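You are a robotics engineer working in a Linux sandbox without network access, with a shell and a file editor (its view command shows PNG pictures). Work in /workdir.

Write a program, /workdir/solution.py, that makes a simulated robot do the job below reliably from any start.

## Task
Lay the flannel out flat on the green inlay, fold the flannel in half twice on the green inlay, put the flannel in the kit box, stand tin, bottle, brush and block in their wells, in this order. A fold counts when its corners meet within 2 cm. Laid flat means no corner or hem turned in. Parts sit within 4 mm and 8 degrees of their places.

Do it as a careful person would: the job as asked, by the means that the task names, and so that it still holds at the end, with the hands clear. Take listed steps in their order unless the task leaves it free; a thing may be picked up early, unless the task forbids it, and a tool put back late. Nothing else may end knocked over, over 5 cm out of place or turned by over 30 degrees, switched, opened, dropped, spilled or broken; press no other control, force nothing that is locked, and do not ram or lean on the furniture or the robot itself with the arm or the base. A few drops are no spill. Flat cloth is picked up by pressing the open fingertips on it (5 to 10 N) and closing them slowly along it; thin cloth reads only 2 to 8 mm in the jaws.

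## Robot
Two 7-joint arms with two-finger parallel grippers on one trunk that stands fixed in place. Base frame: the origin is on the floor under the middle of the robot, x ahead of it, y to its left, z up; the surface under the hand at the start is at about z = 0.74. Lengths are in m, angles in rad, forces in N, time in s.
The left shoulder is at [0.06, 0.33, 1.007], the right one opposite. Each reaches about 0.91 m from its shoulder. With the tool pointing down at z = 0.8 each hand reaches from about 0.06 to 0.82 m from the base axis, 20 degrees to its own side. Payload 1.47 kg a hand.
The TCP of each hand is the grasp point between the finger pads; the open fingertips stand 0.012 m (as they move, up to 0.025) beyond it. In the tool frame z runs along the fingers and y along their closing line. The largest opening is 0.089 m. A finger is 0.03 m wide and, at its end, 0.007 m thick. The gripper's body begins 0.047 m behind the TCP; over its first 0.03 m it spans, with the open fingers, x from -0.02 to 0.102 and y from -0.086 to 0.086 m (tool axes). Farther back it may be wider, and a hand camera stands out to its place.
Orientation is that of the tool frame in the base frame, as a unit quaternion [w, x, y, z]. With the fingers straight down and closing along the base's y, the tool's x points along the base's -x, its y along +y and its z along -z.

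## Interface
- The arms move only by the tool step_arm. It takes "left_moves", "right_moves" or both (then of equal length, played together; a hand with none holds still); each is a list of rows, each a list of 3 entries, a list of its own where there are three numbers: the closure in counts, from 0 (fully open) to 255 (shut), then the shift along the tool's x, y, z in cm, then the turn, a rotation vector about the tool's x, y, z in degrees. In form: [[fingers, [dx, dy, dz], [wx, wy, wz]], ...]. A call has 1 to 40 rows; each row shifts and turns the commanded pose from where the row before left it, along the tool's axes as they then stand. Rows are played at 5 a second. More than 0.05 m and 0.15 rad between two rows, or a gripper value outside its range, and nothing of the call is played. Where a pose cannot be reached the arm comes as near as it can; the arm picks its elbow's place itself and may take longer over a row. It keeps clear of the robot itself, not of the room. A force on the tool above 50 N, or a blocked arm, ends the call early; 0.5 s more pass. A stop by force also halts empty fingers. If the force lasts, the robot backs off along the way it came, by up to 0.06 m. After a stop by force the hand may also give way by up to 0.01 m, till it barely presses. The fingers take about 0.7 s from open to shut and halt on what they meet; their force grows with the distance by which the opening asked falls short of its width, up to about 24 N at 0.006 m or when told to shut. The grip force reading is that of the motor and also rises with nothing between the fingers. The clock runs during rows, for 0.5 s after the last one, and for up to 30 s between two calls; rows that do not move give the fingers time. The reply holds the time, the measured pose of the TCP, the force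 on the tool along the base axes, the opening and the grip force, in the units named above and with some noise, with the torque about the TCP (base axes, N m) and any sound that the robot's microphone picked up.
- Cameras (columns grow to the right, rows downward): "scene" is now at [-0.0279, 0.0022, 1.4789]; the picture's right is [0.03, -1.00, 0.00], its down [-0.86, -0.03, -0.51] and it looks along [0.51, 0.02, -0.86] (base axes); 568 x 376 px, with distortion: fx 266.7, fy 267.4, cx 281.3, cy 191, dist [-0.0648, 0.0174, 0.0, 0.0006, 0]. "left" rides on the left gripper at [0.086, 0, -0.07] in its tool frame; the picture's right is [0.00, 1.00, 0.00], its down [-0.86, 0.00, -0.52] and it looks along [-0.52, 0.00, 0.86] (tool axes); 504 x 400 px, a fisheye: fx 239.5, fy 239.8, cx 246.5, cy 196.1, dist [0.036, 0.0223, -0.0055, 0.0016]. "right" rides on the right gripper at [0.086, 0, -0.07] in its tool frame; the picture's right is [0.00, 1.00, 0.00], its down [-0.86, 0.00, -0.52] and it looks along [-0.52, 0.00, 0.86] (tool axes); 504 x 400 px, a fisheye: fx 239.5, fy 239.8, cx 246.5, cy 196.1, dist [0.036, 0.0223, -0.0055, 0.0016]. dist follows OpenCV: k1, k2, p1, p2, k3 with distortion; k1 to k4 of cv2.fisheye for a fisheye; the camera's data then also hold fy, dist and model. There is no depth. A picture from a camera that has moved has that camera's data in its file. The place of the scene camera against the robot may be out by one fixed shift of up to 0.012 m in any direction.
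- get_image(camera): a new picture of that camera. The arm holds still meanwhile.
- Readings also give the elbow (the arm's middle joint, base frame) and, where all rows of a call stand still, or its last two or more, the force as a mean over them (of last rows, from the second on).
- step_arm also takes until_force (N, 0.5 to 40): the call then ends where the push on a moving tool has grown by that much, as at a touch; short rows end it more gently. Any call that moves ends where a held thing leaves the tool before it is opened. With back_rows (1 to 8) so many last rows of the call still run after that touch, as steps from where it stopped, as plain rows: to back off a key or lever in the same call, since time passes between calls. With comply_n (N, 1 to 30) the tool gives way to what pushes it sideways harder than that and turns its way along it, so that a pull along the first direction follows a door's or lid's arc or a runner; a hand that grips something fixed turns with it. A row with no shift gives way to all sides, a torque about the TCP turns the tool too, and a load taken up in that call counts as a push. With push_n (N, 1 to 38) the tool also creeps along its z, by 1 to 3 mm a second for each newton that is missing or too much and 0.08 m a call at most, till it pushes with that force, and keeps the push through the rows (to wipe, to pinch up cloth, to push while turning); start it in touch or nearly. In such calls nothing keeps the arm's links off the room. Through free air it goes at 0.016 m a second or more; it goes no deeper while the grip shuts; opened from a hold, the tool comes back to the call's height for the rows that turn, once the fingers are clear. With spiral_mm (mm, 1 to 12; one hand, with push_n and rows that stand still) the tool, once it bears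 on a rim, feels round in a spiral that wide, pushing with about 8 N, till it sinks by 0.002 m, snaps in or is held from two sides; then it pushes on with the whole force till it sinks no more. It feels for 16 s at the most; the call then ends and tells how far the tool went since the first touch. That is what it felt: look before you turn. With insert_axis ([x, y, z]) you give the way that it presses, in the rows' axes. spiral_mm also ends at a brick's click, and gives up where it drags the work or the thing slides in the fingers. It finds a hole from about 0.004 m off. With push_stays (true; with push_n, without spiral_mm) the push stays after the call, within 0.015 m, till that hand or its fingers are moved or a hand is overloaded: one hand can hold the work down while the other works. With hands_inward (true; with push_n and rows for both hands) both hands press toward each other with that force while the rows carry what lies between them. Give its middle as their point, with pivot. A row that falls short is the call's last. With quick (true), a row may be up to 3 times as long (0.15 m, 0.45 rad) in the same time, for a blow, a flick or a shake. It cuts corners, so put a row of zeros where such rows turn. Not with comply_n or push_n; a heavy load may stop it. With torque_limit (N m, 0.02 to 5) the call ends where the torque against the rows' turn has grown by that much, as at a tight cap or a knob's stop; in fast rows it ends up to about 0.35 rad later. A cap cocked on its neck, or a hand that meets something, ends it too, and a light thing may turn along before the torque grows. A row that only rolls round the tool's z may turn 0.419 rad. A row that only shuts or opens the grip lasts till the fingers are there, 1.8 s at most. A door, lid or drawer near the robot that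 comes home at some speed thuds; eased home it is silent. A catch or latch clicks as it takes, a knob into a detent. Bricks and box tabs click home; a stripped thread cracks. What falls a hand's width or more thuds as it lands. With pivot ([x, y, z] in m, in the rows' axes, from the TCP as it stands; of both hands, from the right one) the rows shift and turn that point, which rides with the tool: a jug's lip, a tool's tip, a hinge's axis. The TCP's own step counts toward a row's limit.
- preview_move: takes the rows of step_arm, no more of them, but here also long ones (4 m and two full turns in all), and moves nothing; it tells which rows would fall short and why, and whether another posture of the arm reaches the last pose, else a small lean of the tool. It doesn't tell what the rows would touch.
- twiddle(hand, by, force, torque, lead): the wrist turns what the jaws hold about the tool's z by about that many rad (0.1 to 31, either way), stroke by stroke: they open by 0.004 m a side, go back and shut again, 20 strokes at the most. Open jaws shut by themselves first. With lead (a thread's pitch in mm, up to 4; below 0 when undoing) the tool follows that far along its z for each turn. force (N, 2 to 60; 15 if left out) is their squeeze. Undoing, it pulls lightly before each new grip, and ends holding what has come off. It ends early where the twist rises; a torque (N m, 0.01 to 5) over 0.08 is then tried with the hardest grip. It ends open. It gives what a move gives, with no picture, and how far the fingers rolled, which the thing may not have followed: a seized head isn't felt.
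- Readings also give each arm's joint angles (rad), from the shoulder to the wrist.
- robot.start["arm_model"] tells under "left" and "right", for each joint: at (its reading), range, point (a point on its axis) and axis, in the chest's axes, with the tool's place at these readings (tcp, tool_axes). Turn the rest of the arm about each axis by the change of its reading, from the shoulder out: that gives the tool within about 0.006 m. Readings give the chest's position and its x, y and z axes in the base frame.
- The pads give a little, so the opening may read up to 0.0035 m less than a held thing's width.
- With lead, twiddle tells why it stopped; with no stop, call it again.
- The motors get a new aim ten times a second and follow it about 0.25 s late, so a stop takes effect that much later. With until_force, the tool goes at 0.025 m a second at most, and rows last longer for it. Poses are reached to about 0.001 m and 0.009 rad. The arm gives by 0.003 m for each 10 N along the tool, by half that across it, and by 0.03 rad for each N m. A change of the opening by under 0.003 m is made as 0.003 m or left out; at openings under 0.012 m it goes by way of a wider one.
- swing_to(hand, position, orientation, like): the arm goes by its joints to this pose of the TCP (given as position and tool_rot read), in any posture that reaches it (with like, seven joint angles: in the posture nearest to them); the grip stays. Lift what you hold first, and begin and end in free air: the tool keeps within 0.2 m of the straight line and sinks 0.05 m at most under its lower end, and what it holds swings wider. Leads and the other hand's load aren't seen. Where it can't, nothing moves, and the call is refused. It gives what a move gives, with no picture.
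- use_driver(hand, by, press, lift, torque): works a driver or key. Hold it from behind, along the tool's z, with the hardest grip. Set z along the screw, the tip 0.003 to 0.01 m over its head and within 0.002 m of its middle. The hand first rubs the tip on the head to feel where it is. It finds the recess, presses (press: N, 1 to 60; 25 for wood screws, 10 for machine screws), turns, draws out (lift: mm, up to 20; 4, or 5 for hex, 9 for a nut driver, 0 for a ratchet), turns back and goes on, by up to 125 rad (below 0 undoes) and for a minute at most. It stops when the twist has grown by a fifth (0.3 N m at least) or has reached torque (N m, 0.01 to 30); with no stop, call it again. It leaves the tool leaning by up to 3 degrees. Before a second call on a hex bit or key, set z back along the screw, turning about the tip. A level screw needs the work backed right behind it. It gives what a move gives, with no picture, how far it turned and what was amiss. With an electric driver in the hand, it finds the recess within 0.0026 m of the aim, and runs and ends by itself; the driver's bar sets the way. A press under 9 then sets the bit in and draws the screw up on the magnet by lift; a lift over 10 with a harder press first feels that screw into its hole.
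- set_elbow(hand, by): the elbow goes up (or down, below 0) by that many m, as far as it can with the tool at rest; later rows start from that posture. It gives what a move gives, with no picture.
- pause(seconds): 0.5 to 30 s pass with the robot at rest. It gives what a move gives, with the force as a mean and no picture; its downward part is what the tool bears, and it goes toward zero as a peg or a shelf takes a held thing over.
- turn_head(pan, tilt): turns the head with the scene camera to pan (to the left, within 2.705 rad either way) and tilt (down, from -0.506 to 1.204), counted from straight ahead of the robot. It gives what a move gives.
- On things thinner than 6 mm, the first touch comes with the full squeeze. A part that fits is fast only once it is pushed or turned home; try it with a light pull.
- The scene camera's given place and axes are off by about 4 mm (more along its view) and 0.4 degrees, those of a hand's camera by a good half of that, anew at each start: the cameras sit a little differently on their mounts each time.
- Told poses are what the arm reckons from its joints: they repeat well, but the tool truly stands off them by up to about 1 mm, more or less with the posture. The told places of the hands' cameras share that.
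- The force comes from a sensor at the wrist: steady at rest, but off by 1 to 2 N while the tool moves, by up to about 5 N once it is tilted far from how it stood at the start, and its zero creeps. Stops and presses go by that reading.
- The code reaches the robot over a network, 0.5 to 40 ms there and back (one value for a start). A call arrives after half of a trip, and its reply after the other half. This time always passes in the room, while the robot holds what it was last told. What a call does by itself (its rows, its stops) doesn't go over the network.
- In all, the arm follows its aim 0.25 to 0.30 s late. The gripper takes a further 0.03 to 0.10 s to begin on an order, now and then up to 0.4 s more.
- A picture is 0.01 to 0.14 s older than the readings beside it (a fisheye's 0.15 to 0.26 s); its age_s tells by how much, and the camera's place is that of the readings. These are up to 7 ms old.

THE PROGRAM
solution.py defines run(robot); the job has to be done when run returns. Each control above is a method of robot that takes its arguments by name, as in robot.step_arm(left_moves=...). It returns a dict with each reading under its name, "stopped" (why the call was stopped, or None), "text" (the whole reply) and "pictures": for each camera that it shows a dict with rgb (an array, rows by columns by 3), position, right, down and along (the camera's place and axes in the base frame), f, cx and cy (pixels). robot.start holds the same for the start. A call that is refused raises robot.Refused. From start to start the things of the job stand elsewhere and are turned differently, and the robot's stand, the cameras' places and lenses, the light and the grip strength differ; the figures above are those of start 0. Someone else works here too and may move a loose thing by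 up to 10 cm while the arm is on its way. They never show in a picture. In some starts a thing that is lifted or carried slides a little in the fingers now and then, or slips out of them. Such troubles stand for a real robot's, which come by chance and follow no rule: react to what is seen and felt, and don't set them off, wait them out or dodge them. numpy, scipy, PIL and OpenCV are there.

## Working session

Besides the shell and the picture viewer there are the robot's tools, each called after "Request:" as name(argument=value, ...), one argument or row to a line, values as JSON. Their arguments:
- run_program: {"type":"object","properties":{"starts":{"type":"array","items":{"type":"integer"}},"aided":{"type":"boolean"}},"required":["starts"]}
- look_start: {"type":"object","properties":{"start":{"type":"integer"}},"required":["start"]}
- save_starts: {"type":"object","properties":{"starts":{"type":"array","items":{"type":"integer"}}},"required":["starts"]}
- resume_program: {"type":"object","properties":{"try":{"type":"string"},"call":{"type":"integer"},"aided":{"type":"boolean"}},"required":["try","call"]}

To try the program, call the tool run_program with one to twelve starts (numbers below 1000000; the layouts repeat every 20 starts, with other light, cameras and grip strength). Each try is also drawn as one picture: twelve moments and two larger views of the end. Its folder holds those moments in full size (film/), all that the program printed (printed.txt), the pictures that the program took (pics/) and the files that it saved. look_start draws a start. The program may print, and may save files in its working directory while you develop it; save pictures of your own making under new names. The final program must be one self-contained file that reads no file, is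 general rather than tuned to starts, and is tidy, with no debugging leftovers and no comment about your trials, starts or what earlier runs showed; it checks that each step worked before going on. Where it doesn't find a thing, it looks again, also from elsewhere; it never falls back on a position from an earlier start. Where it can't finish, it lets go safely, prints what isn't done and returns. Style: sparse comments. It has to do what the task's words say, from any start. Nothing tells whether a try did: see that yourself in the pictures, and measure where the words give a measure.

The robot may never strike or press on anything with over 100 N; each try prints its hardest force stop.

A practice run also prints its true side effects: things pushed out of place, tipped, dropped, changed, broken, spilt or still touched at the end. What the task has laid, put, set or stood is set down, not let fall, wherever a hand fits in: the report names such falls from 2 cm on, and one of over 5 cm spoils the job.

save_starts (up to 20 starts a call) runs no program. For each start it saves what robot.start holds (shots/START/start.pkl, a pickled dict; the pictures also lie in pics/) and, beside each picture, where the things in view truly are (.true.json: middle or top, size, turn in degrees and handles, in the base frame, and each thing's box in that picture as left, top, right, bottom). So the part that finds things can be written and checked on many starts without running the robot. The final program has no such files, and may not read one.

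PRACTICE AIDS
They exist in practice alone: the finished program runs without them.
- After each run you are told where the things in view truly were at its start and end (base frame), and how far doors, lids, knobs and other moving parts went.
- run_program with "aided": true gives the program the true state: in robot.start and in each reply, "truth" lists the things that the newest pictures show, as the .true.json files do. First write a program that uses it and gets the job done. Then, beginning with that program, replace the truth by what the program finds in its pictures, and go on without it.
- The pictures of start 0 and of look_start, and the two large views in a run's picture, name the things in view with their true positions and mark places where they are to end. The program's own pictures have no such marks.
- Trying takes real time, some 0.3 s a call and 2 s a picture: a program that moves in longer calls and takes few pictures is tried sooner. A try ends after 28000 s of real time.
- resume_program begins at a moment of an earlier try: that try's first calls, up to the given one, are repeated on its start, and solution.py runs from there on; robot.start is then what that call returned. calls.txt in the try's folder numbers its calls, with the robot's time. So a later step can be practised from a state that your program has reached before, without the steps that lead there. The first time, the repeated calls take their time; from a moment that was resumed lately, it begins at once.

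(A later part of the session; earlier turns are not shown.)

```bash
cd /workdir; cat src/80_pincers.py
```

```text
TIP = 0.025
PINCH, WIDE = 0.04, 0.062
ONE_LAYER, TWO_LAYERS = 0.0012, 0.0031
CLOSING = [PINCH, PINCH, PINCH, 0.031, 0.022, 0.0135, 0, 0]
OPENING = [0, 0, 0.014, 0.022, 0.03, 0.038, 0.046, 0.046]
LOOSENING = [0] * 7 + [*np.linspace(0.014, 0.08, 9), 0.08, 0.08]
SQUARING = [0.048, 0.048, *np.linspace(0.048, 0.02, 9), 0.02]


def low_edge(R):
    """Where along their width leaning fingertips bear on the table."""
    return -0.015 * float(np.clip(12 * R[2, 0], -1, 1))


class Hold:
    """Two pinches on the flannel, and how the hands stand to the line from the right one to the left one."""

    def __init__(self, poses, apart=0.0):
        self.apart = apart
        self.edge = {h: low_edge(R) for h, (_, R) in poses.items()}
        left, right = ((poses[h][0] + poses[h][1] @ (self.edge[h], 0, TIP))[:2] for h in HANDS)
        self.mid, self.angle, self.span = (left + right) / 2, bearing(left - right), norm(left - right)
        self.turn = {h: aim_of(R)[0] - self.angle for h, (_, R) in poses.items()}


class Pincers:
    """Pinches cloth up, carries it and lets it go, with one hand or both."""

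    def __init__(self, scene):
        self.scene, self.table, self.rig = scene, scene.table, scene.rig

    def pose(self, hand, xy, z, heading, lean=(0.0, 0.0), edge=None):
        """The tool pose with the fingertips at a height over a place; near the table both are equally high."""
        def place(R):
            x = low_edge(R) if edge is None else edge
            return at(xy, self.table.z + z + 0.015 * abs(R[2, 0]) + x * R[2, 0]) - R @ (x, 0, TIP)

        if z < 0.02:
            try:
                return self.rig.reach(hand, place, heading, lean, toward(heading))
            except Unreachable:
                pass
        p, R = self.rig.reach(hand, place, heading, lean)
        if z < 0.005 and abs(R[2, 1]) > 0.11:
            raise Unreachable
        return p, R

    def pair(self, hold, mid, z, angle, roll=0.0, sway=0.0):
        """Both hands' poses in a hold, their wrists leaning ahead by roll and to the left by sway."""
        e = toward(angle)
        return {h: self.pose(h, mid + SIDES[h] * e * hold.span / 2, z, angle + hold.turn[h],
                             roll * across(e) - (SIDES[h] * hold.apart + sway) * e, hold.edge[h]) for h in HANDS}

    def glide(self, hold, start, end, sway=0.0):
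        """Stages between two stations (middle, height, angle, roll) of a hold."""
        steps = end[0] - start[0], end[1] - start[1], wrap(end[2] - start[2]), end[3] - start[3]
        n = int(max(norm(steps[0]) / 0.1, abs(steps[1]) / 0.12, abs(steps[2]) / 11)) + 1
        return [self.pair(hold, *(old + u * step for old, step in zip(start, steps)), sway) for u in np.arange(1, n + 1) / n]

    def hoist(self, hold, path):
        """Stages that lift the cloth and take it to the first station of a path."""
        up = (hold.mid, 0.17, hold.angle, 0.0)
        return [self.pair(hold, hold.mid, 0.09, hold.angle), self.pair(hold, *up), *self.glide(hold, up, path[0])]

    def along(self, hold, path):
        return [self.pair(hold, *station) for station in path]

    def choose(self, paths, pinches=(None,), apart=0.0, widest=None):
        """The first path that the hands can follow from one of some pinches (None: the present one), and its number."""
        margins = [0.006] if any(pinches) else [0.002, -0.006]
        for margin, path, (k, pinch) in itertools.product(margins, paths, enumerate(pinches)):
            hold = Hold(pinch or self.poses(), apart)
            try:
                stages = self.hoist(hold, path) + self.along(hold, path)
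                if widest:
                    hold.span = widest
                    stages[-len(path):] = self.along(hold, path)
            except Unreachable:
                continue
            if self.feasible(stages, pinch, margin):
                return path, k
        return None, None

    def poses(self):
        return {h: (self.rig.place(h), self.rig.axes(h)) for h in HANDS}

    def raised(self, poses, height, opening=None):
        return {h: (p + UP * height, R, opening) for h, (p, R) in poses.items()}

    def ways(self, stages):
        return {h: [stage[h] for stage in stages] for h in stages[0]}

    def clearance(self, hand, q, opening):
        points, radii = self.rig.balls(hand, q, opening)
        return np.min(self.scene.distance(points[2:]) - radii[2:])

    def feasible(self, stages, start=None, margin=0.006):
        """Whether the arms can go through the stages, from where they are or from some poses."""
        if start and not self.fits(start):
            return False
        q = {h: self.rig.joints(h) for h in HANDS}
        q.update({h: self.rig.posture(h, *pose) for h, pose in (start or {}).items()})
        if any(joints is None for joints in q.values()):
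            return False
        state = start and {h: (*pose, PINCH) for h, pose in {**self.poses(), **start}.items()}
        poses = self.rig.route(self.ways(stages), start=state)
        return self.rig.rehearse(poses, q, self.clearance)[0] > margin

    def holding(self, hands=HANDS):
        return all(self.rig.opening[h] == 0 and self.rig.width(h) > 0.0007 for h in hands)

    def go(self, stages, step=0.035, **options):
        """Carry the cloth through the stages; tells whether it is still held at their end."""
        if not self.feasible(stages, margin=-0.009):
            return False
        stopped = self.rig.move(self.ways(stages), step, 0.1, **options)
        return not stopped and self.rig.arrived(self.ways(stages)) and self.holding(stages[0])

    def hover(self, poses, opening=PINCH):
        ways = self.ways([self.raised(poses, 0.09, opening)])
        if self.rig.fly(ways, drift=0.3):
            return True
        if len(poses) == 2:
            self.table.park()
            return all(self.rig.fly({h: ways[h]}, drift=0.3) for h in ('right', 'left'))
        return False

    def fits(self, poses):
        """Whether the open fingers stand clear of the box and the things."""
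        fingers = finger_balls(PINCH)
        return all(np.min(self.scene.distance(p + fingers[:, :3] @ R.T) - fingers[:, 3]) > 0.012 for p, R in poses.values())

    def press(self, hands, openings, force, staying=None):
        """Keep the fingertips on the table with a force while the jaws move.

        A hand with a direction in staying goes that way by as much as each of its fingers closes.
        """
        moves = {}
        for hand in hands:
            way = self.rig.axes(hand).T @ at((staying or {}).get(hand, (0, 0)), 0) * 100
            widths = np.maximum(np.r_[self.rig.opening[hand], openings], 0.003)
            shifts = [way * (old - new) / 2 + 100 * UP * (fingertip(old) - fingertip(new)) for old, new in zip(widths, widths[1:])]
            moves[hand + '_moves'] = [[counts(w), shift.tolist(), [0, 0, 0]] for w, shift in zip(openings, shifts)]
            self.rig.opening[hand] = openings[-1]
        self.rig.call('step_arm', push_n=force, **moves)

    def wipe(self, hand, out):
        """Press and open the jaws, so that one finger stays while the other one slides outward."""
        side = np.sign(self.rig.axes(hand)[:2, 1] @ out)
        widths = np.r_[0.014, 0.014, np.linspace(0.014, 0.08, 9), 0.08]
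        rows = [[counts(new), [0, 50 * side * (new - old), 100 * (fingertip(old) - fingertip(new))], [0, 0, 0]]
                for old, new in zip(widths, widths[1:])]
        self.rig.opening[hand] = widths[-1]
        self.rig.call('step_arm', push_n=6, **{hand + '_moves': rows})
        self.lift([hand], 0.09)

    def lift(self, hands, height, **options):
        self.rig.move({h: [(self.rig.place(h) + UP * height, None)] for h in hands}, **options)

    def rise(self, hands, aside=None):
        """Lift the hands off cloth that they pressed, and open them wide if it clings."""
        rig = self.rig
        ways = {h: [(rig.place(h) + at((aside or {}).get(h, (0, 0)), 0.02), None)] for h in hands}
        if aside and rig.move(ways, 0.012, until_force=9):
            rig.grip({h: 0.06 for h in hands}, rest=3)
        self.lift(hands, 0.08)

    def descend(self, poses, opening):
        self.rig.move(self.ways([self.raised(poses, 0.03, opening), self.raised(poses, fingertip(opening) - TIP)]), 0.03)

    def gather(self, tries):
        """Push all layers up into a tall ridge, and shut the jaws on it once they are off the table."""
        for poses in tries:
            self.descend(poses, WIDE)
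            self.press(HANDS, [WIDE, WIDE, *np.linspace(WIDE, 0.024, 6)], 10)
            self.lift(HANDS, 0.008, rest=1)
            now = self.poses()
            self.rig.move(self.ways([self.raised(now, 0.0, 0.0)] + [self.raised(now, 0.03)] * 2))
            if min(map(self.rig.width, HANDS)) > 0.0022:
                return True
            self.unpinch(HANDS, widths=LOOSENING)
        return False

    def pinch(self, tries, force, taken=None, staying=None):
        """Pinch at one set of poses after the other, until each hand holds cloth and passes the test taken."""
        todo = list(tries[0])
        for poses in tries:
            poses = {h: poses[h] for h in todo}
            self.descend(poses, PINCH)
            self.press(todo, CLOSING, force, staying)
            self.lift(todo, 0.04, rest=3)
            todo = [h for h in todo if self.rig.width(h) < ONE_LAYER or (taken and not taken(h))]
            if not todo:
                return True
            self.unpinch([h for h in todo if self.holding([h])], staying)
        return False

    def unpinch(self, hands, staying=None, widths=OPENING):
        """Put a pinch back and smooth it out."""
        if hands:
            self.lift(hands, self.table.z + TIP + 0.006 - min(self.rig.place(h)[2] for h in hands), step=0.012)
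            self.press(hands, widths, 6, staying)
            self.lift(hands, 0.03)

    def release(self, hands=HANDS, onward=(0.0, 0.0)):
        """Open a little and lift the hands away."""
        self.rig.move({h: [(None, None, 0.022), (None, None), (self.rig.place(h) + at(onward, 0.03), None),
                           (self.rig.place(h) + at(onward, 0.1), None)] for h in hands})

    def abandon(self, home):
        """Bring whatever is still held back over the inlay, lower it and let go."""
        rig, z = self.rig, self.table.z
        hands = [h for h in HANDS if self.holding([h])]
        for hand in HANDS:
            if hand not in hands and rig.place(hand)[2] < z + 0.1:
                self.release([hand])
        if not hands:
            return

        def middle():
            return np.mean([rig.place(h) for h in hands], 0)

        def is_down():
            return middle()[2] < z + 0.12 and self.table.on_inlay(middle())

        try:
            if len(hands) == 2:
                hold = Hold(self.poses(), 15.0 * (norm(rig.place('left') - rig.place('right')) < 0.2))
                high = (hold.mid, 0.3, hold.angle, 0)
                path = [(home + (x, -0.03), height, 90, 0) for x, height in ((-0.14, 0.3), (-0.14, 0.16), (0.0, 0.09), (0.1, 0.015))]
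                self.go([self.pair(hold, hold.mid, 0.02, hold.angle)] if is_down() else [
                    self.pair(hold, *high), *self.glide(hold, high, path[0]), *self.along(hold, path)])
            else:
                hand, p = hands[0], middle()
                self.table.park(*set(HANDS) - {hand})
                heading, side = aim_of(rig.axes(hand))[0], np.array([0, SIDES[hand]])
                spots = [(p, 0.02)] if is_down() else [(p, 0.42), (home - 0.1 * side, 0.42), (home + 0.1 * side, 0.03)]
                self.go([{hand: self.pose(hand, xy[:2], height, heading)} for xy, height in spots])
        except Unreachable:
            pass
        if not is_down():
            shifts = [at(xy, z + height) - middle() for xy, height in ((middle(), 0.33), (home, 0.33), (home + (0.05, 0), 0.06))]
            rig.move({h: [(rig.place(h) + shift, None) for shift in shifts] for h in hands}, 0.03)
        self.release(hands)
```

```bash
cd /workdir; cat src/85_flannel.py
```

```text
CORNER = 0.024
HOOK = 0.0115
EDGE = 0.02
APART = 15.0
# Ways of the fingertips while they lay hanging cloth down: distance along the table, and height.
LAY_FOLD = [(-0.24, 0.175), (-0.24, 0.15), (-0.14, 0.115), (-0.07, 0.07), (-0.025, 0.033), (0.0, 0.008)]
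LAY_IN_BOX = [(-0.115, 0.095), (-0.055, 0.06), (-0.025, 0.035), (-0.005, 0.014)]
FLIPS = [(0, 0), (0, 180), (180, 0), (180, 180)]


def fold_path(mid, angle, roll, scale=1.0):
    """The path that lays two hanging halves down with their fold at a place."""
    return [(mid + u * toward(angle - 90), scale * z, angle, roll * ramp(u, -0.2, -0.025)) for u, z in LAY_FOLD]


def ridge(a, b):
    """Pairs of spots to pinch just within two hems, each pair a little deeper."""
    return [(a - inset * unit(a - b), b + inset * unit(a - b)) for inset in (0.013, 0.018, 0.024)]


class Flannel:
    """Lays the flannel flat, folds it twice and puts it in the box."""

    def __init__(self, scene):
        self.scene, self.table, self.rig = scene, scene.table, scene.rig
        self.hands = Pincers(scene)
        self.home = self.work_place()
        self.let_go_at, self.thick = [], []

    def work_place(self):
        """The middle of the flat flannel: as near to the right hand as the things beside the inlay allow."""
        edge = np.array([(x, -SIDE / 2, self.table.z + 0.02) for x in np.linspace(-0.17, 0.19, 19)])
        for dy in np.arange(-0.03, 0.0701, 0.01):
            home = self.table.mid + (np.clip(0.47 - self.table.mid[0], -0.06, -0.01), dy)
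            if self.scene.distance(edge + at(home, 0)).min() > 0.055:
                break
        return home

    def see(self, hand, xy, height=0.42, thickness=0.003):
        """The silhouette from straight above a place, and whether all of it shows."""
        for heading in (0, -90 * SIDES[hand], 90 * SIDES[hand]):
            cam = self.table.view(hand, xy - 0.1 * height * toward(heading), height, heading, 10.0, 0.04)
            if cam:
                mask, known = cloth_plan(self.table, cam, thickness)
                if mask.sum() * self.table.grid.cell ** 2 < 0.002:
                    break
                return Shape(self.table.grid, mask), not (grow(mask, 2) & ~known).any()
        return None, False

    def overview(self, xy=None, height=0.42, thickness=0.003):
        """The whole silhouette, looked for in other places too if it isn't at the expected one."""
        spots = [self.home if xy is None else xy, self.table.mid + (0, 0.15), self.scene.box.mid, self.table.mid]
        for spot in spots:
            for _ in range(3):
                hand = 'left' if spot[1] > self.table.low[1] + 0.08 else 'right'
                self.table.park(*set(HANDS) - {hand})
                shape, whole = self.see(hand, spot, height, thickness)
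                if shape is None:
                    break
                if whole and norm(shape.mid - spot) < 0.25 * height:
                    return shape
                spot, height = shape.mid, 0.46
            if shape:
                return shape
        raise Trouble('the flannel is not to be seen')

    def closer(self, shape, hand, tip):
        """The silhouette and a tip of it as a hovering hand sees them; no tip if it has gone."""
        mask, known = cloth_plan(self.table, self.table.look(hand))
        near = known & (np.linalg.norm(self.table.grid.xy - tip, axis=-1) < 0.09)
        if not (mask & near).any():
            return shape, None
        shape = Shape(self.table.grid, largest(np.where(near, mask, shape.mask)))
        for places, reach in (([place for place, _, _ in shape.tips(155)], 0.03), (shape.line, 0.02)):
            seen = min(places, key=lambda place: norm(place - tip), default=tip + 1)
            if norm(seen - tip) < reach:
                return shape, seen
        return shape, None

    def unmoved(self, shape, poses, thickness=0.003):
        """Whether the hovering hands see the flannel where it was."""
        for hand, (p, _) in poses.items():
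            mask, known = cloth_plan(self.table, self.table.look(hand), thickness)
            near = known & (np.linalg.norm(self.table.grid.xy - p[:2], axis=-1) < 0.11)
            if shrink((mask ^ shape.mask) & near, 2).sum() * self.table.grid.cell ** 2 > 0.00015:
                return False
        return True

    def pinch_tips(self, shape, tips, offsets, headings, share, **options):
        """Pinch the flannel at some offsets from its tips, as seen from close by."""
        def poses(deeper):
            spots = {h: shape.pinch_near(tips[h] + offsets[h], across(toward(headings[h])), PINCH, share) for h in tips}
            return {h: self.hands.pose(h, xy + deeper * unit(shape.mid - xy), 0.004, headings[h]) for h, xy in spots.items()}

        tips = dict(tips)
        if not self.hands.hover(poses(0.0)):
            return False
        for hand in tips:
            shape, tips[hand] = self.closer(shape, hand, tips[hand])
            if tips[hand] is None:
                return False
        return self.hands.pinch([poses(deeper) for deeper in (0.0, 0.005, 0.011, 0.018)], 8, **options)

    def is_thin(self, hand):
        return self.rig.width(hand) < TWO_LAYERS

    def draw_out(self, shape, tips):
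        """Hang the flannel from the first thin tip that the left hand can take and draw it out across the inlay."""
        hands, way = self.hands, toward(58)
        start = self.home + (-0.12, -0.16)
        for (tip, inward, _), skew, flip in itertools.product(tips, (0, 20, -20), (0, 180)):
            heading = bearing(-inward) + flip + skew
            try:
                pinch = {'left': hands.pose('left', tip + 0.02 * inward, 0.004, heading)}
                stages = [hands.raised(pinch, 0.2)] + [
                    {'left': hands.pose('left', start + u * way, z, 58 + flip + skew)}
                    for u, z in ((0.0, 0.445), (0.13, 0.36), (0.39, 0.045), (0.45, 0.011))]
            except Unreachable:
                continue
            if abs(wrap(heading - self.rig.azimuth('left', tip))) < 160 and hands.feasible(stages, pinch):
                taken = self.is_thin if len(self.thick) < 2 else None
                if not self.pinch_tips(shape, {'left': tip}, {'left': 0.0}, {'left': heading}, 0.62, taken=taken):
                    self.thick.append(tip)
                    return False
                self.thick = []
                return hands.go(stages, 0.04)
        return False

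    def over_edge(self, end, drop, width):
        """Paths that let hanging cloth down before the table and draw it over the edge, which unrolls its corners."""
        edge, paths = self.table.low[0] - EDGE, []
        for shift in (0.0, -0.04, -0.08, 0.04):
            def place(x):
                return np.array([x, end[1] + shift * np.clip((end[0] - x) / (end[0] - edge), 0, 1)])

            flank = np.array([at(place(x) - (0, width / 2), self.table.z + 0.01) for x in np.linspace(edge, end[0], 20)])
            if shift > 0 or self.scene.distance(flank).min() > 0.015:
                stations = [(edge - 0.04, drop + 0.06, 1), (edge - 0.04, drop - 0.05, 1), (edge + 0.35 * drop, 0.55 * drop, 0.7),
                            (min(edge + drop, end[0] - 0.06), 0.25 * drop, 0.3), (end[0] - 0.028, 0.028, 0), (end[0], 0.006, 0)]
                paths += [[(place(x), z, 90, roll * share) for x, z, share in stations] for roll in (10, 28)]
        return paths

    def paths(self, end, side, drop=0.29, width=SIDE):
        """Paths that lay hanging cloth out to an end, ahead (side 1) or toward the robot, the best first."""
        shoulder = self.rig.chain['right'].point[0]
        farthest = shoulder[0] + np.sqrt(0.79 ** 2 - (end[1] - 0.13 - shoulder[1]) ** 2)
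        run = np.array([np.clip(end[0] - side * (drop + 0.14), 0.24, farthest) - end[0], 0.0])
        way = [(1.0, drop + 0.075), (0.98, drop + 0.02), (0.55, drop - 0.055), (0.3, 0.42 * drop), (0.08, 0.022), (0.0, 0.005)]
        flat = [[(end + share * u * run, z, 90, 0.0) for u, z in way] for share in (1.0, 0.85)]
        return self.over_edge(end, drop, width) + flat if side > 0 else flat

    def hang_and_lay(self, paths, widest):
        """Lift what both hands hold, take up the slack between them and lay it out."""
        hands, rig = self.hands, self.rig
        hold = Hold(hands.poses())
        span = hold.span - 0.01
        widest = max(widest, hold.span)
        path = hands.choose(paths, widest=widest)[0]
        hold.span = span
        if path is None or not hands.go(hands.hoist(hold, path), 0.04, rest=2):
            return False
        before, hold.span = norm(rig.place('left') - rig.place('right')), widest
        rig.move(hands.ways(hands.along(hold, path[:1])), 0.02, until_force=2.0)
        hold.span = span + norm(rig.place('left') - rig.place('right')) - before - 0.002
        if not hands.holding() or not hands.go(hands.along(hold, path)):
            return False
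        self.let_go_at = [rig.place(h)[:2] for h in HANDS]
        return True

    def spread_end(self, side):
        middle = np.clip(0.46 + 0.08 * side, self.table.mid[0] - 0.055, self.table.mid[0] + 0.05)
        return np.array([middle + side * 0.113, self.home[1]])

    def spread(self, shape, tips, inward, headings, side):
        """Hang the flannel from the ends of a hem, lay it out and smooth those corners outward."""
        hands = self.hands
        taken = self.is_thin if shape.area < 0.55 * SIDE ** 2 else None
        if not self.pinch_tips(shape, tips, {h: CORNER * inward[h] for h in HANDS}, headings, 0.5, staying=inward, taken=taken):
            return False
        if not self.hang_and_lay(self.paths(self.spread_end(side), side), SIDE - 0.02):
            return False
        hands.press(HANDS, [0] + OPENING, 5, {h: 0.5 * unit((-side, -SIDES[h])) for h in HANDS})
        hands.rise(HANDS)
        return True

    def likely_corners(self, shape):
        """The tips of a heap, first those that are near and look right-angled at any scale."""
        def cost(tip):
            misfit = sum(abs(shape.cover(tip[0], radius) - 0.24) for radius in (0.03, 0.06, 0.09))
            held = any(norm(tip[0] - spot) < 0.12 for spot in self.let_go_at)
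            return misfit + 0.5 * tip[0][0] + 0.2 * held + sum(norm(tip[0] - spot) < 0.07 for spot in self.thick)

        return sorted(shape.tips(), key=cost)

    def shoulders(self, shape, held):
        """Places on the hems that run from the far tip of a drawn-out flannel, short of where they turn into its flanks."""
        reach = np.linalg.norm(shape.line - held, axis=1)
        far = shape.line[np.argmax(reach)]
        aside = (shape.line - held) @ across(unit(far - held))
        usable = (np.linalg.norm(shape.line - far, axis=1) > 0.11) & (reach > reach.max() - 0.15)
        found = []
        for side in (1, -1):
            score = np.where(usable & (side * aside > 0), side * aside + 0.45 * reach, 0)
            shoulder = shape.line[np.argmax(score)]
            if score.any():
                found.append((side * aside[np.argmax(score)], shape.nearest(shoulder + 0.008 * unit(far - shoulder))))
        return [place for _, place in sorted(found, key=lambda pair: -pair[0])]

    def open_heap(self, shape):
        """Draw the flannel out by a corner, take a hem across from it, and spread it between the two."""
        hands = self.hands
        tips = self.likely_corners(shape)
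        for last in (False, True):
            if not self.draw_out(shape, tips):
                return False
            held = self.rig.place('left')[:2]
            views = (self.table.view('right', held + offset, 0.34, -45, 0.0, 0.04) for offset in ((-0.11, -0.33), (-0.1, -0.38)))
            cam = next(filter(None, views), None)
            mask = cloth_plan(self.table, cam)[0] if cam else None
            if cam is None or mask.sum() < 500:
                return False
            shape = Shape(self.table.grid, mask)
            tips = sorted(shape.tips(150), key=lambda tip: -norm(tip[0] - held))
            if last or not tips or norm(tips[0][0] - held) > 0.32:
                break
            hands.release(['left'], 0.02 * toward(58))
            self.table.park('right')
        end = np.array([np.clip(0.57, self.table.mid[0] + 0.07, self.table.mid[0] + 0.17), self.home[1] + 0.03])
        paths = self.paths(end, 1, 0.31, 0.37)
        for tip in self.shoulders(shape, held):
            heading = self.second_heading(tip, paths)
            if heading is not None and self.pinch_tips(shape, {'right': tip}, {'right': 0.0}, {'right': heading}, 0.55):
                if self.hang_and_lay(paths, 0.35):
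                    hands.release(HANDS, (0.02, 0.0))
                    return True
                break
        return False

    def second_heading(self, tip, paths):
        """How the right hand can pinch a tip, so that both hands can then lay the flannel out."""
        hands, options = self.hands, {}
        for heading in bearing(self.rig.place('left')[:2] - tip) + np.array([0, 180]):
            try:
                options[heading] = {'left': hands.poses()['left'], 'right': hands.pose('right', tip, 0.004, heading)}
            except Unreachable:
                pass
        path, k = hands.choose(paths, options.values(), widest=0.35)
        return path and list(options)[k]

    def hems(self, shape, quad):
        """Pairs of tips that look like the two ends of one hem, the likeliest first."""
        corners = [(shape.nearest(corner), unit(quad.mid - corner), 90 + 2500 * gap) for corner, gap in zip(quad.corners, quad.gaps)]
        tips = shape.tips(130) if shape.area < 0.75 * SIDE ** 2 else []
        tips += [corner for corner in corners if all(norm(corner[0] - tip[0]) > 0.03 for tip in tips)]
        found = []
        for a, b in itertools.combinations(tips, 2):
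            length, bulge = norm(a[0] - b[0]), shape.bulge(a[0], b[0])
            held = sum(norm(end[0] - spot) < 0.07 for end in (a, b) for spot in self.let_go_at)
            if 0.23 < length < 0.335 and bulge < 0.04 and (held < 2 or shape.area > 0.8 * SIDE ** 2):
                cost = 8 * abs(length - SIDE + 0.004) + 6 * bulge + (abs(a[2] - 92) + abs(b[2] - 92)) / 200 + 0.2 * held
                found.append((cost, a, b))
        return [(a, b) for _, a, b in sorted(found, key=lambda hem: hem[0])]

    def plan_spread(self, shape, hems, sides=(1, -1)):
        """The first hem that the hands can take and lay out to one of some sides, as the arguments of spread."""
        hands = self.hands
        for ends in hems:
            for a, b in sorted((ends, ends[::-1]), key=lambda pair: pair[1][0][1] - pair[0][0][1]):
                e = unit(a[0] - b[0])
                side = 1 if across(e) @ (shape.mid - a[0]) > 0 else -1
                if side not in sides or abs(wrap(bearing(e) - 90)) > 115:
                    continue
                tips, inward, options = {'left': a[0], 'right': b[0]}, {}, []
                for hand, (_, _, angle) in zip(HANDS, (a, b)):
< truncated lines 275-352 >
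...    for hand, by in itertools.product(HANDS if start[1] > self.home[1] else HANDS[::-1], (90, -90)):
            try:
                down = {hand: hands.pose(hand, start, 0.003, bearing(out) + by, 2 * out)}
            except Unreachable:
                continue
            p, R = down[hand]
            self.table.park(*set(HANDS) - {hand})
            if abs(wrap(bearing(out) + by - self.rig.azimuth(hand, start))) < 150 and hands.feasible(
                    [{hand: (p + at(0.035 * out, 0), R, 0.08)}], down):
                if hands.hover(down, 0.014) and self.unmoved(shape, down):
                    self.rig.move(hands.ways([down]), 0.03)
                    hands.wipe(hand, out)
                return

    def wipe_corners(self, shape, places):
        """Wipe the corners at some places, each for as long as it helps."""
        quad = Quad(shape)
        for place in places:
            for _ in range(3):
                before = quad.gaps[quad.corner_at(place)]
                self.wipe_open(shape, quad, quad.corner_at(place))
                shape = self.overview()
                quad = Quad(shape)
                if not 0.008 < quad.gaps[quad.corner_at(place)] < before - 0.003:
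                    break
        return shape

    def suspects(self, quad):
        """The corners that seem to be turned in, or whose hem does, the worst first."""
        lack = quad.gaps + 0.7 * np.maximum(SIDE - 0.011 - np.minimum(quad.sides, np.roll(quad.sides, 1)), 0)
        return [quad.corners[k] for k in np.argsort(-lack) if lack[k] > 0.0085]

    def turn_over(self, shape, place):
        """Lay the flannel on its other face, where what was turned under at a corner can be wiped open."""
        quad = Quad(shape)
        k = quad.corner_at(place)
        for hem in sorted((k, k - 1), key=lambda i: -abs(quad.middles[i][0] - quad.mid[0])):
            a, b = sorted((shape.nearest(0.27 * quad.corners[(hem + i) % 4] + 0.73 * quad.corners[(hem + j) % 4])
                           for i, j in ((0, -1), (1, 2))), key=lambda end: -end[1])
            side = -1 if across(a - b) @ (quad.mid - a) > 0 else 1
            end = self.spread_end(-side) + (side * 0.226, 0)
            if self.drape(shape, ridge(a, b), self.paths(end, side, 0.21), (0.02 * side, 0)):
                self.let_go_at = [self.rig.place(h)[:2] for h in HANDS]
                shape = self.overview()
                quad = Quad(shape)
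                trailing = np.argsort(side * quad.corners[:, 0])[:2]
                blunt = [i for i in trailing if quad.gaps[i] > 0.008]
                return self.wipe_corners(shape, quad.corners[blunt or trailing])
            shape = self.overview()
            if not self.is_open(shape):
                break
        return shape

    def fetch(self, shape):
        """Bring the flannel back onto the inlay."""
        hands, grid = self.hands, self.table.grid
        hand = 'left' if shape.mid[1] > self.table.low[1] + 0.1 else 'right'
        inside = np.minimum(ndimage.distance_transform_edt(shape.mask) * grid.cell, 0.03)[shape.mask]
        spots = grid.xy[shape.mask]
        level = np.minimum(self.scene.distance(np.c_[spots, np.full(len(spots), self.table.z + Box.RIM)]), 0.022)
        spot = spots[np.argmax(inside + level - 0.02 * np.linalg.norm(spots - shape.mid, axis=1))]
        for heading in self.rig.azimuth(hand, spot) + np.array([0, 60, -60, 120, -120]):
            over, down, high = ({hand: hands.pose(hand, spot, z, heading)} for z in (0.034, 0.021, 0.2))
            if hands.feasible([hands.raised(over, 0.05), high], over) and hands.hover(over):
                self.rig.move(hands.ways([over]), 0.03)
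                self.rig.move(hands.ways([down, hands.raised(down, -0.02)]), 0.005, until_force=4)
                hands.pinch([{hand: hands.poses()[hand]}] * 2, 8)
                hands.go([high])
                return

    def is_open(self, shape):
        quad = Quad(shape)
        on_inlay = all(self.table.on_inlay(corner, -0.008) for corner in quad.corners)
        return on_inlay and shape.area > 0.7 * SIDE ** 2 and quad.sides.min() > 0.215 and quad.blunt < 0.06

    def is_flat(self, shape, leeway=1.0):
        quad = Quad(shape)
        misfits = np.abs(quad.sides - SIDE).max(), quad.blunt, quad.stray, np.ptp(quad.diagonals)
        return np.all(np.less(misfits, leeway * np.array([0.014, 0.009, 0.012, 0.02])))

    def smooth(self, shape):
        """Wipe open what is turned in on top, and pull out the pleats."""
        if Quad(shape).blunt < HOOK:
            shape = self.stretch(shape)
        quad = Quad(shape)
        if shape.area > 0.82 * SIDE ** 2 and quad.blunt > 0.0085:
            shape = self.wipe_corners(shape, quad.corners[quad.gaps > max(0.0085, 0.6 * quad.blunt)])
            if Quad(shape).blunt < min(HOOK, quad.blunt - 0.003):
                shape = self.stretch(shape)
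        return shape

    def flatten(self, shape):
        """Work the flannel until it lies flat and square; gives its silhouette."""
        spreads = remedies = 0
        for _ in range(20):
            try:
                plan = None
                if self.is_open(shape):
                    shape = self.smooth(shape)
                    if self.is_open(shape) and self.is_flat(shape, 1 + 0.08 * remedies):
                        return shape
                    remedies += 1
                if self.is_open(shape) and shape.area > 0.82 * SIDE ** 2:
                    quad, spreads = Quad(shape), 0
                    sound = [(a, b) for a, b in self.hems(shape, quad) if max(a[2], b[2]) < 118 and norm(a[0] - b[0]) > 0.28]
                    plan = remedies % 2 and self.plan_spread(shape, sound, [1])
                    if not plan:
                        shape = self.turn_over(shape, (self.suspects(quad) or quad.corners)[0])
                if not plan and shape.area > (0.42, 0.6, 9)[spreads] * SIDE ** 2:
                    plan = self.plan_spread(shape, self.hems(shape, Quad(shape)))
                spreads = spreads + 1 if plan else 0
                if plan:
                    done = self.spread(shape, *plan)
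                elif self.table.on_inlay(shape.mid, 0.04):
                    done = self.open_heap(shape)
                else:
                    done = self.fetch(shape)
            except Unreachable:
                done = False
            if not done:
                self.hands.abandon(self.home)
            shape = self.overview()
        raise Trouble('the flannel does not lie flat')

    def drape(self, shape, spots, paths, onward, double=False):
        """Pinch a ridge up between two spots, lay the flannel along one of some paths, and let it go."""
        hands, e, options = self.hands, unit(np.subtract(*spots[0])), []
        apart = APART if double else 0.0
        for flips in [(0, 180)] if double else FLIPS:
            try:
                options.append([{h: hands.pose(h, xy, 0.003, bearing(e) + flip, -SIDES[h] * apart * e)
                                 for h, xy, flip in zip(HANDS, ends, flips)} for ends in spots])
            except Unreachable:
                pass
        path, k = hands.choose(paths, [tries[0] for tries in options], apart)
        if path is None:
            return False
        ready = hands.hover(options[k][0], WIDE if double else PINCH) and self.unmoved(shape, options[k][0])
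        if ready and (hands.gather(options[k]) if double else hands.pinch(options[k], 9)):
            hold, path = Hold(hands.poses(), apart), hands.choose(paths, apart=apart)[0]
            if path and hands.go(hands.hoist(hold, path), 0.03, rest=2) and hands.go(hands.along(hold, path), 0.028):
                hands.release(HANDS, onward)
                return True
        hands.abandon(self.home)
        return False

    def fold_once(self, shape):
        quad = Quad(shape)
        k = quad.facing(toward(88))
        ends = quad.middles[[k, k - 2]] + 0.004 * across(unit(quad.middles[k] - quad.mid))
        mid, onward = self.home + (0.01, 0) + 0.06 * toward(-65), toward(-65)
        self.drape(shape, ridge(*ends), [fold_path(mid, 25, 15)], 0.02 * onward)
        return self.overview(mid - 0.06 * onward, 0.42, 0.005)

    def fold_twice(self, shape):
        quad = Quad(shape)
        k = min(np.argsort(quad.sides)[2:], key=lambda side: -quad.middles[side] @ toward(115))
        e = across(unit(quad.middles[k - 1] - quad.middles[k - 3]))
        e *= np.sign(e @ toward(115))
        hem, fold = (quad.middles[i] + 0.002 * across(e) for i in (k, k - 2))
        spots = [(hem - inset * e, fold + 0.013 * e) for inset in (0.015, 0.01)]
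        mid = np.array([max(0.52, self.table.low[0] + 0.17), self.home[1] - 0.05])
        if self.drape(shape, spots, [fold_path(mid, 90, roll, 0.92) for roll in (30, 22, 12, 0)], (0.02, 0), True):
            self.pat(mid + (0.029, 0), toward(90))
        return self.overview(mid - (0.055, 0), 0.26, 0.006)

    def astride(self, mid, e, z):
        """Poses of both hands near the two ends of a line across the folded flannel."""
        return {h: self.hands.pose(h, mid + SIDES[h] * 0.066 * e, z, bearing(SIDES[h] * e), -SIDES[h] * APART * e) for h in HANDS}

    def pat(self, fold, e):
        """Smooth a standing fold down with the shut fingers."""
        hands = self.hands
        stages = [hands.raised(self.astride(fold + u * across(e), e, 0.004), z, 0.0)
                  for u, z in ((0.035, 0.06), (0.03, 0.022), (0.012, 0.012), (0.004, 0.003))]
        if hands.feasible(stages, margin=-0.006):
            self.rig.move(hands.ways(stages[:1]), 0.03)
            self.rig.move(hands.ways(stages[1:]), 0.012, rest=1)
            hands.lift(HANDS, 0.07)

    def is_folded(self, shape, times):
        """Whether the silhouette is about that of a flannel folded so many times."""
        quad = Quad(shape)
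        short, long = np.sort(quad.sides).reshape(2, 2)
        if times == 2:
            return short[0] > 0.135 and long[1] < 0.19 and shape.area > 0.2 * SIDE ** 2
        over = np.r_[2 * (short - SIDE / 2), long - SIDE]
        return over.min() > -0.025 and over.max() < 0.03 and quad.blunt < 0.016 and quad.stray < 0.014

    def loose_corner(self, quad):
        return int(np.argmax(quad.outward @ toward(135)))

    def stagger(self, shape):
        """How far layers of the twice folded flannel stick out, where 1 is the most with corners that meet."""
        quad = Quad(shape)
        k = self.loose_corner(quad)
        return max(quad.gaps[k] / 0.0072, (quad.sides[[k - 1, k]].max() - SIDE / 2) / 0.0115)

    def square_up(self, shape):
        """Close the jaws across the four loose corners, which draws the layers together."""
        hands, quad = self.hands, Quad(shape)
        k = self.loose_corner(quad)
        poses = {'left': hands.pose('left', quad.corners[k] - 0.016 * quad.outward[k], 0.005, bearing(-quad.outward[k]))}
        if hands.fits(poses) and hands.hover(poses, SQUARING[0]) and self.unmoved(shape, poses, 0.006):
            hands.descend(poses, SQUARING[0])
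            hands.press(['left'], SQUARING, 4)
            hands.lift(['left'], 0.06)
        return self.overview(shape.mid, 0.26, 0.006)

    def fold(self, shape):
        shape = self.fold_once(shape)
        for _ in range(3):
            if self.is_folded(shape, 1):
                shape = self.fold_twice(shape)
        for enough in (0.45, 0.7, 0.9):
            if self.is_folded(shape, 2) and self.stagger(shape) > enough:
                shape = self.square_up(shape)
        return shape

    def way_to_box(self, hold, start, before=(), pinch=None):
        """Stages that carry the hanging flannel to the box, stages that slide it in over the near rim, and their direction."""
        hands, box = self.hands, self.scene.box
        bay, angles = box.world(Box.BAY), wrap(box.yaw - 85, 90) + 85 + np.array([0, 5, -5, 10, -10])
        margins = [0.006] if pinch else [0.002, -0.006]
        for margin, angle, height, sway, roll in itertools.product(margins, angles, (0.17, 0.22), (0, 10, 18), (0, 15, 30)):
            onward = toward(angle - 90)
            lifted, over = (start, height, hold.angle, roll), (bay + LAY_IN_BOX[0][0] * onward, height, angle, roll)
            try:
                carry = [*before, hands.pair(hold, *lifted), *hands.glide(hold, lifted, over, sway)]
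                lay = [hands.pair(hold, bay + u * onward, z, angle, roll * share, sway)
                       for (u, z), share in zip(LAY_IN_BOX, (1.0, 0.6, 0.3, 0.0))]
            except Unreachable:
                continue
            if hands.feasible(carry + lay, pinch, margin):
                return carry, lay, onward
        raise Unreachable('the box is out of reach')

    def into_box(self, shape):
        """Gather the folded flannel next to its fold, lay it in the box and smooth the gather out."""
        hands, quad = self.hands, Quad(shape)
        k = quad.facing(toward(0))
        e = unit(quad.corners[(k + 1) % 4] - quad.corners[k])
        back = across(e)
        poses = self.astride(quad.middles[k] + 0.05 * back, e, 0.006)

        def way(hold, pinch=None):
            return self.way_to_box(hold, hold.mid + 0.04 * back, [hands.pair(hold, hold.mid + 0.02 * back, 0.09, hold.angle)], pinch)

        way(Hold(poses, APART), poses)
        if not (hands.hover(poses, WIDE) and self.unmoved(shape, poses, 0.008) and hands.gather([poses])):
            return
        hold = Hold(hands.poses(), APART)
        hold.span -= 0.002
        carry, lay, onward = way(hold)
        while hands.go(carry, 0.04):
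            if not self.scene.box_moved():
                if hands.go(lay, 0.02, until_force=12):
                    hands.press(HANDS, LOOSENING, 6, {h: -onward for h in HANDS})
                    hands.lift(HANDS, 0.08)
                break
            now = Hold(hands.poses())
            hold.angle = now.angle
            carry, lay, onward = self.way_to_box(hold, now.mid)

    def is_in_box(self, shape):
        reach = np.percentile(np.abs(self.scene.box.local(shape.line) - Box.BAY), 96, axis=0)
        return np.all(reach < Box.BAY_HALF + 0.002) and Quad(shape).sides.max() < 0.19 and shape.area > 0.15 * SIDE ** 2

    def put_away(self):
        shape = self.overview()
        for leeway in (1.0, 1.0, 1.1, 1.2, 1.3, 1.5, 2.0):
            shape = self.fold(self.flatten(shape))
            for _ in range(3 * (self.stagger(shape) < leeway)):
                if self.table.on_inlay(shape.mid, 0.06) and self.is_folded(shape, 2):
                    self.scene.find_box()
                    try:
                        self.into_box(shape)
                    finally:
                        self.hands.abandon(self.home)
                    shape = self.overview(self.scene.box.world(Box.BAY), 0.3, 0.012)
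                    if self.is_in_box(shape):
                        return
        raise Trouble('the flannel is not folded in the box')
```

```bash
cd /workdir; sed -n 270,356p src/85_flannel.py; cat src/90_run.py src/50_cloth.py
```

```text
                side = 1 if across(e) @ (shape.mid - a[0]) > 0 else -1
                if side not in sides or abs(wrap(bearing(e) - 90)) > 115:
                    continue
                tips, inward, options = {'left': a[0], 'right': b[0]}, {}, []
                for hand, (_, _, angle) in zip(HANDS, (a, b)):
                    slant = np.radians(np.clip(angle, 50, 90) / 2)
                    inward[hand] = side * across(e) * np.sin(slant) - SIDES[hand] * e * np.cos(slant)
                for skew, flips in itertools.product((0, 20, -20), FLIPS):
                    headings = {h: bearing(-inward[h]) + flip + skew * (h == 'right') for h, flip in zip(HANDS, flips)}
                    try:
                        wide, shut = ({h: hands.pose(h, tips[h] + depth * inward[h], 0.004, headings[h]) for h in HANDS}
                                      for depth in (CORNER, CORNER + PINCH / 2))
                    except Unreachable:
                        continue
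                    if max(abs(wrap(headings[h] - self.rig.azimuth(h, tips[h]))) for h in HANDS) < 160 and hands.fits(wide):
                        options.append((headings, shut))
                path, k = hands.choose(self.paths(self.spread_end(side), side), [shut for _, shut in options], widest=SIDE - 0.02)
                if path:
                    return tips, inward, options[k][0], side
        return None

    def pull(self, shape, spots, slide):
        """Press the flannel at two spots and slide the fingers apart; tells whether the hands could."""
        hands = self.hands
        orders = sorted((spots, spots[::-1]), key=lambda ends: ends[1][1] - ends[0][1])
        for apart, turns, ends in itertools.product((0, 12, 22), itertools.product((90, -90, 0, 180), repeat=2), orders):
            e = unit(ends[0] - ends[1])
            if e[1] < -0.3:
                continue
            try:
                down, out, off = ({h: hands.pose(h, xy + SIDES[h] * by * e, 0.003, bearing(e) + twist, apart * toward(-90 * SIDES[h]))
                                   for h, xy, twist in zip(HANDS, ends, turns)} for by in (0, slide, slide + 0.012))
            except Unreachable:
                continue
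            if hands.feasible([out, hands.raised(off, 0.02), hands.raised(off, 0.09)], down):
                if hands.hover(down, 0.0) and self.unmoved(shape, down):
                    self.rig.move(hands.ways([down]), 0.03)
                    self.rig.move(hands.ways([down] * 3 + [out] * 3), 0.003, push_n=5)
                    hands.rise(HANDS, {h: 0.012 * SIDES[h] * e for h in HANDS})
                return True
        return False

    def slack_lines(self, shape):
        """Lines along which the flannel falls short, as (how much, spots at the ends), in the order to pull them."""
        quad = Quad(shape)
        tips = np.array([shape.nearest(corner) for corner in quad.corners])
        corners = tips - 0.026 * quad.outward
        middles = np.array([shape.nearest(middle) for middle in quad.middles])
        lines = [(SIDE - quad.sides[k], corners[[k, k - 3]]) for k in range(4)]
        for a, b in (middles[::2], middles[1::2]):
            lines.append((SIDE - 0.002 - norm(a - b), np.array([a + 0.02 * unit(b - a), b + 0.02 * unit(a - b)])))
        lines = sorted((line for line in lines if line[0] > 0.0095), key=lambda line: -line[0])
        spans = np.linalg.norm(tips[:2] - tips[2:], axis=1)
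        if np.ptp(spans) > 0.007:
            k = np.argmin(spans)
            ends = np.where(quad.gaps[:, None] < 0.009, tips - 0.014 * quad.outward, corners)[k::2]
            lines.append((max(1.1 * (quad.diagonals[1 - k] - quad.diagonals[k]) - 0.007, 0.001), ends))
        return lines

    def stretch(self, shape):
        """Pull out pleats and slant, along each line for as long as that helps."""
        def same(a, b):
            return min(norm(a - b), norm(a - b[::-1])) < 0.09

        done = []
        for _ in range(8):
            lines = [line for line in self.slack_lines(shape) if not any(same(line[1], spots) for spots in done)]
            if not lines or not self.is_open(shape) or Quad(shape).blunt > HOOK + 0.002:
                break
            lack, spots = lines[0]
            if any(self.pull(shape, spots + inward * (shape.mid - spots.mean(0)), lack / 2 + 0.004) for inward in (0, 0.35)):
                shape = self.overview()
            if any(same(spots, ends) and left > 0.65 * lack for left, ends in self.slack_lines(shape)):
                done.append(spots)
                if lack > 0.025 or len(done) > 1:
                    break
        return shape

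    def wipe_open(self, shape, quad, k):
        """Pin the flannel with one finger while the other one wipes a turned-in corner outward."""
        hands, out = self.hands, quad.outward[k]
        start = quad.corners[k] - (0.022 + 2 * max(quad.gaps[k], 0.012)) * out
        for hand, by in itertools.product(HANDS if start[1] > self.home[1] else HANDS[::-1], (90, -90)):
            try:
                down = {hand: hands.pose(hand, start, 0.003, bearing(out) + by, 2 * out)}
            except Unreachable:
                continue
def let_go_and_park(table):
    """Set down what a hand may still hold, and take both hands out of the way."""
    rig = table.rig
    for hand in HANDS:
        p = rig.place(hand)
        if rig.width(hand) - rig.opening[hand] > 0.0007 and rig.now[hand + '_finger_force'] > 3:
            rig.move({hand: [(at(p, table.z + TIP + 0.01), None)]}, 0.01, until_force=4)
            rig.grip({hand: rig.width(hand) + 0.012}, rest=3)
        if p[2] < table.z + 0.12 or rig.place(hand)[2] < table.z + 0.12:
            rig.move({hand: [(at(rig.place(hand), table.z + 0.15), None)]}, 0.02)
    table.park()


def run(robot):
    table = Table(Rig(robot))
    scene = Scene(table)
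    todo = ['flannel']
    try:
        table.find()
    except Trouble as trouble:
        print('Nothing is done:', trouble)
        return
    try:
        table.calibrate()
        scene.survey(NAMES)
        Flannel(scene).put_away()
        todo = []
        Stower(scene).stow_all()
    except (Trouble, robot.Refused) as trouble:
        todo += [name for name in NAMES if name not in scene.stowed]
        print('Not put away: %s (%s)' % (', '.join(todo), trouble))
    let_go_and_park(table)
SIDE = 0.312


class Shape:
    """The flannel's silhouette on the table, with its pointed places."""

    def __init__(self, grid, mask):
        self.grid, self.mask = grid, mask
        self.area = mask.sum() * grid.cell ** 2
        self.mid = grid.xy[mask].mean(0)
        line = ndimage.gaussian_filter1d(grid.outline(mask), 1.0, axis=0, mode='wrap')
        if np.sum(line[:, 0] * np.roll(line[:, 1], -1) - line[:, 1] * np.roll(line[:, 0], -1)) < 0:
            line = line[::-1]
        arc = np.r_[0, np.cumsum(np.linalg.norm(np.diff(line, axis=0, append=line[:1]), axis=1))]
        even = np.arange(0, arc[-1], 0.002)
        self.line = np.stack([np.interp(even, arc, np.r_[c, c[0]]) for c in line.T], -1)

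    def cover(self, xy, radius):
        offsets = self.grid.cell * (np.argwhere(disc(radius / self.grid.cell)) - np.ceil(radius / self.grid.cell))
        return float(self.grid.read(self.mask, xy + offsets).mean())

    def nearest(self, xy):
        return self.line[np.argmin(np.linalg.norm(self.line - xy, axis=1))]

    def tips(self, widest=140):
        """Convex vertices as (place, inward direction, angle)."""
        a, b = np.roll(self.line, 11, 0) - self.line, np.roll(self.line, -11, 0) - self.line
        angle = np.degrees(np.arctan2(b[:, 0] * a[:, 1] - b[:, 1] * a[:, 0], np.sum(a * b, 1))) % 360
        peaks = np.flatnonzero((angle == ndimage.minimum_filter1d(angle, 19, mode='wrap')) & (angle < widest))
        return [(self.line[i], unit(unit(a[i]) + unit(b[i])), angle[i]) for i in peaks]

    def bulge(self, a, b):
        """How far the outline strays from the straight line between two of its points."""
        i, j = sorted(np.argmin(np.linalg.norm(self.line - end, axis=1)) for end in (a, b))
        off = np.abs((self.line - a) @ across(unit(b - a)))
        return min(off[i:j + 1].max(), np.r_[off[j:], off[:i + 1]].max())

    def pinch_near(self, xy, closing, opening, share=0.6):
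        """The pinch nearest to a place at which both fingertips stand on cloth."""
        steps = np.arange(-0.06, 0.0601, 0.002)
        spots = xy + np.stack(np.meshgrid(steps, steps), -1).reshape(-1, 2)
        pad = np.array([u * across(closing) + v * closing for u in np.linspace(-0.014, 0.014, 8) for v in (-0.002, 0.002)])
        stand = [self.grid.read(self.mask, spots[:, None] + pad + s * (opening / 2 + 0.003) * closing).mean(1)
                 for s in (-1, 1)]
        cost = np.linalg.norm(spots - xy, axis=1) + 0.3 * np.maximum(share - np.minimum(*stand), 0)
        return spots[np.argmin(cost)]


class Quad:
    """The four-sided figure that fits a silhouette, with its corners counterclockwise."""

    def __init__(self, shape):
        line = np.roll(shape.line, -np.argmax(np.linalg.norm(shape.line - shape.mid, axis=1)), 0)
        opposite = np.argmax(np.linalg.norm(line - line[0], axis=1))
        off = (line - line[0]) @ across(line[opposite] - line[0])
        ends = [0, np.argmin(off[:opposite]), opposite, opposite + np.argmax(off[opposite:]), len(line)]
        edges = []
        for i, j in zip(ends, ends[1:]):
            part = line[np.linspace(0.9 * i + 0.1 * j, 0.1 * i + 0.9 * j, 60).astype(int) % len(line)]
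            normal = np.linalg.svd(part - part.mean(0))[2][1]
            edges.append(np.r_[normal, normal @ part.mean(0)])
        pairs = np.stack([np.roll(edges, 1, 0), edges], 1)
        self.corners = np.array([np.linalg.lstsq(pair[:, :2], pair[:, 2], rcond=None)[0] for pair in pairs])
        following = np.roll(self.corners, -1, 0)
        self.mid, self.middles = self.corners.mean(0), (self.corners + following) / 2
        self.sides = np.linalg.norm(following - self.corners, axis=1)
        self.diagonals = np.linalg.norm(self.corners[:2] - self.corners[2:], axis=1)
        ways = (following - self.corners) / self.sides[:, None]
        self.outward = np.array([unit(way) for way in np.roll(ways, 1, 0) - ways])
        self.gaps = np.array([np.linalg.norm(line - corner, axis=1).min() for corner in self.corners])
        self.blunt = self.gaps.max()
        self.stray = np.abs(line @ np.array(edges)[:, :2].T - np.array(edges)[:, 2]).min(1).max()

    def shifts(self, side):
        """The shortest moves that take the corners to those of a square."""
        spokes = (self.corners - self.mid) @ (1, 1j)
        turns = 1j ** np.arange(4)
        moves = side / np.sqrt(2) * turns * np.exp(1j * np.angle(np.sum(spokes / turns))) - spokes
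        return np.c_[moves.real, moves.imag]

    def corner_at(self, xy):
        return int(np.argmin(np.linalg.norm(self.corners - xy, axis=1)))

    def facing(self, direction):
        """The number of the side that faces most toward a direction."""
        return int(np.argmax([unit(middle - self.mid) @ direction for middle in self.middles]))


def cloth_plan(table, cam, height=0.003):
    """Plan views of where a picture shows the flannel, and of where it can tell."""
    grid, z = table.grid, table.z + height
    sure = (cam.blue < -0.52) & (cam.red > 0.2) & (cam.red < 0.56) & (cam.value > 25) & ~cam.hidden
    likely = (cam.red > 0.19) & (cam.blue < -0.2) & (cam.value > 12) & ~cam.hidden
    sure, likely = (grid.warp(cam, image, z) > 0.5 for image in (sure, likely))
    on_inlay = np.all((grid.xy > table.low + 0.006) & (grid.xy < table.high - 0.006), -1)
    sure = largest(grow(shrink(sure, 1), 2)) & sure
    mask = sure | (likely & on_inlay & grow(sure, 5))
    mask = ndimage.binary_fill_holes(shrink(grow(mask, 1.5), 1.5))
    return largest(mask), grid.warp(cam, cam.hidden, z, 1.0) < 0.5
```

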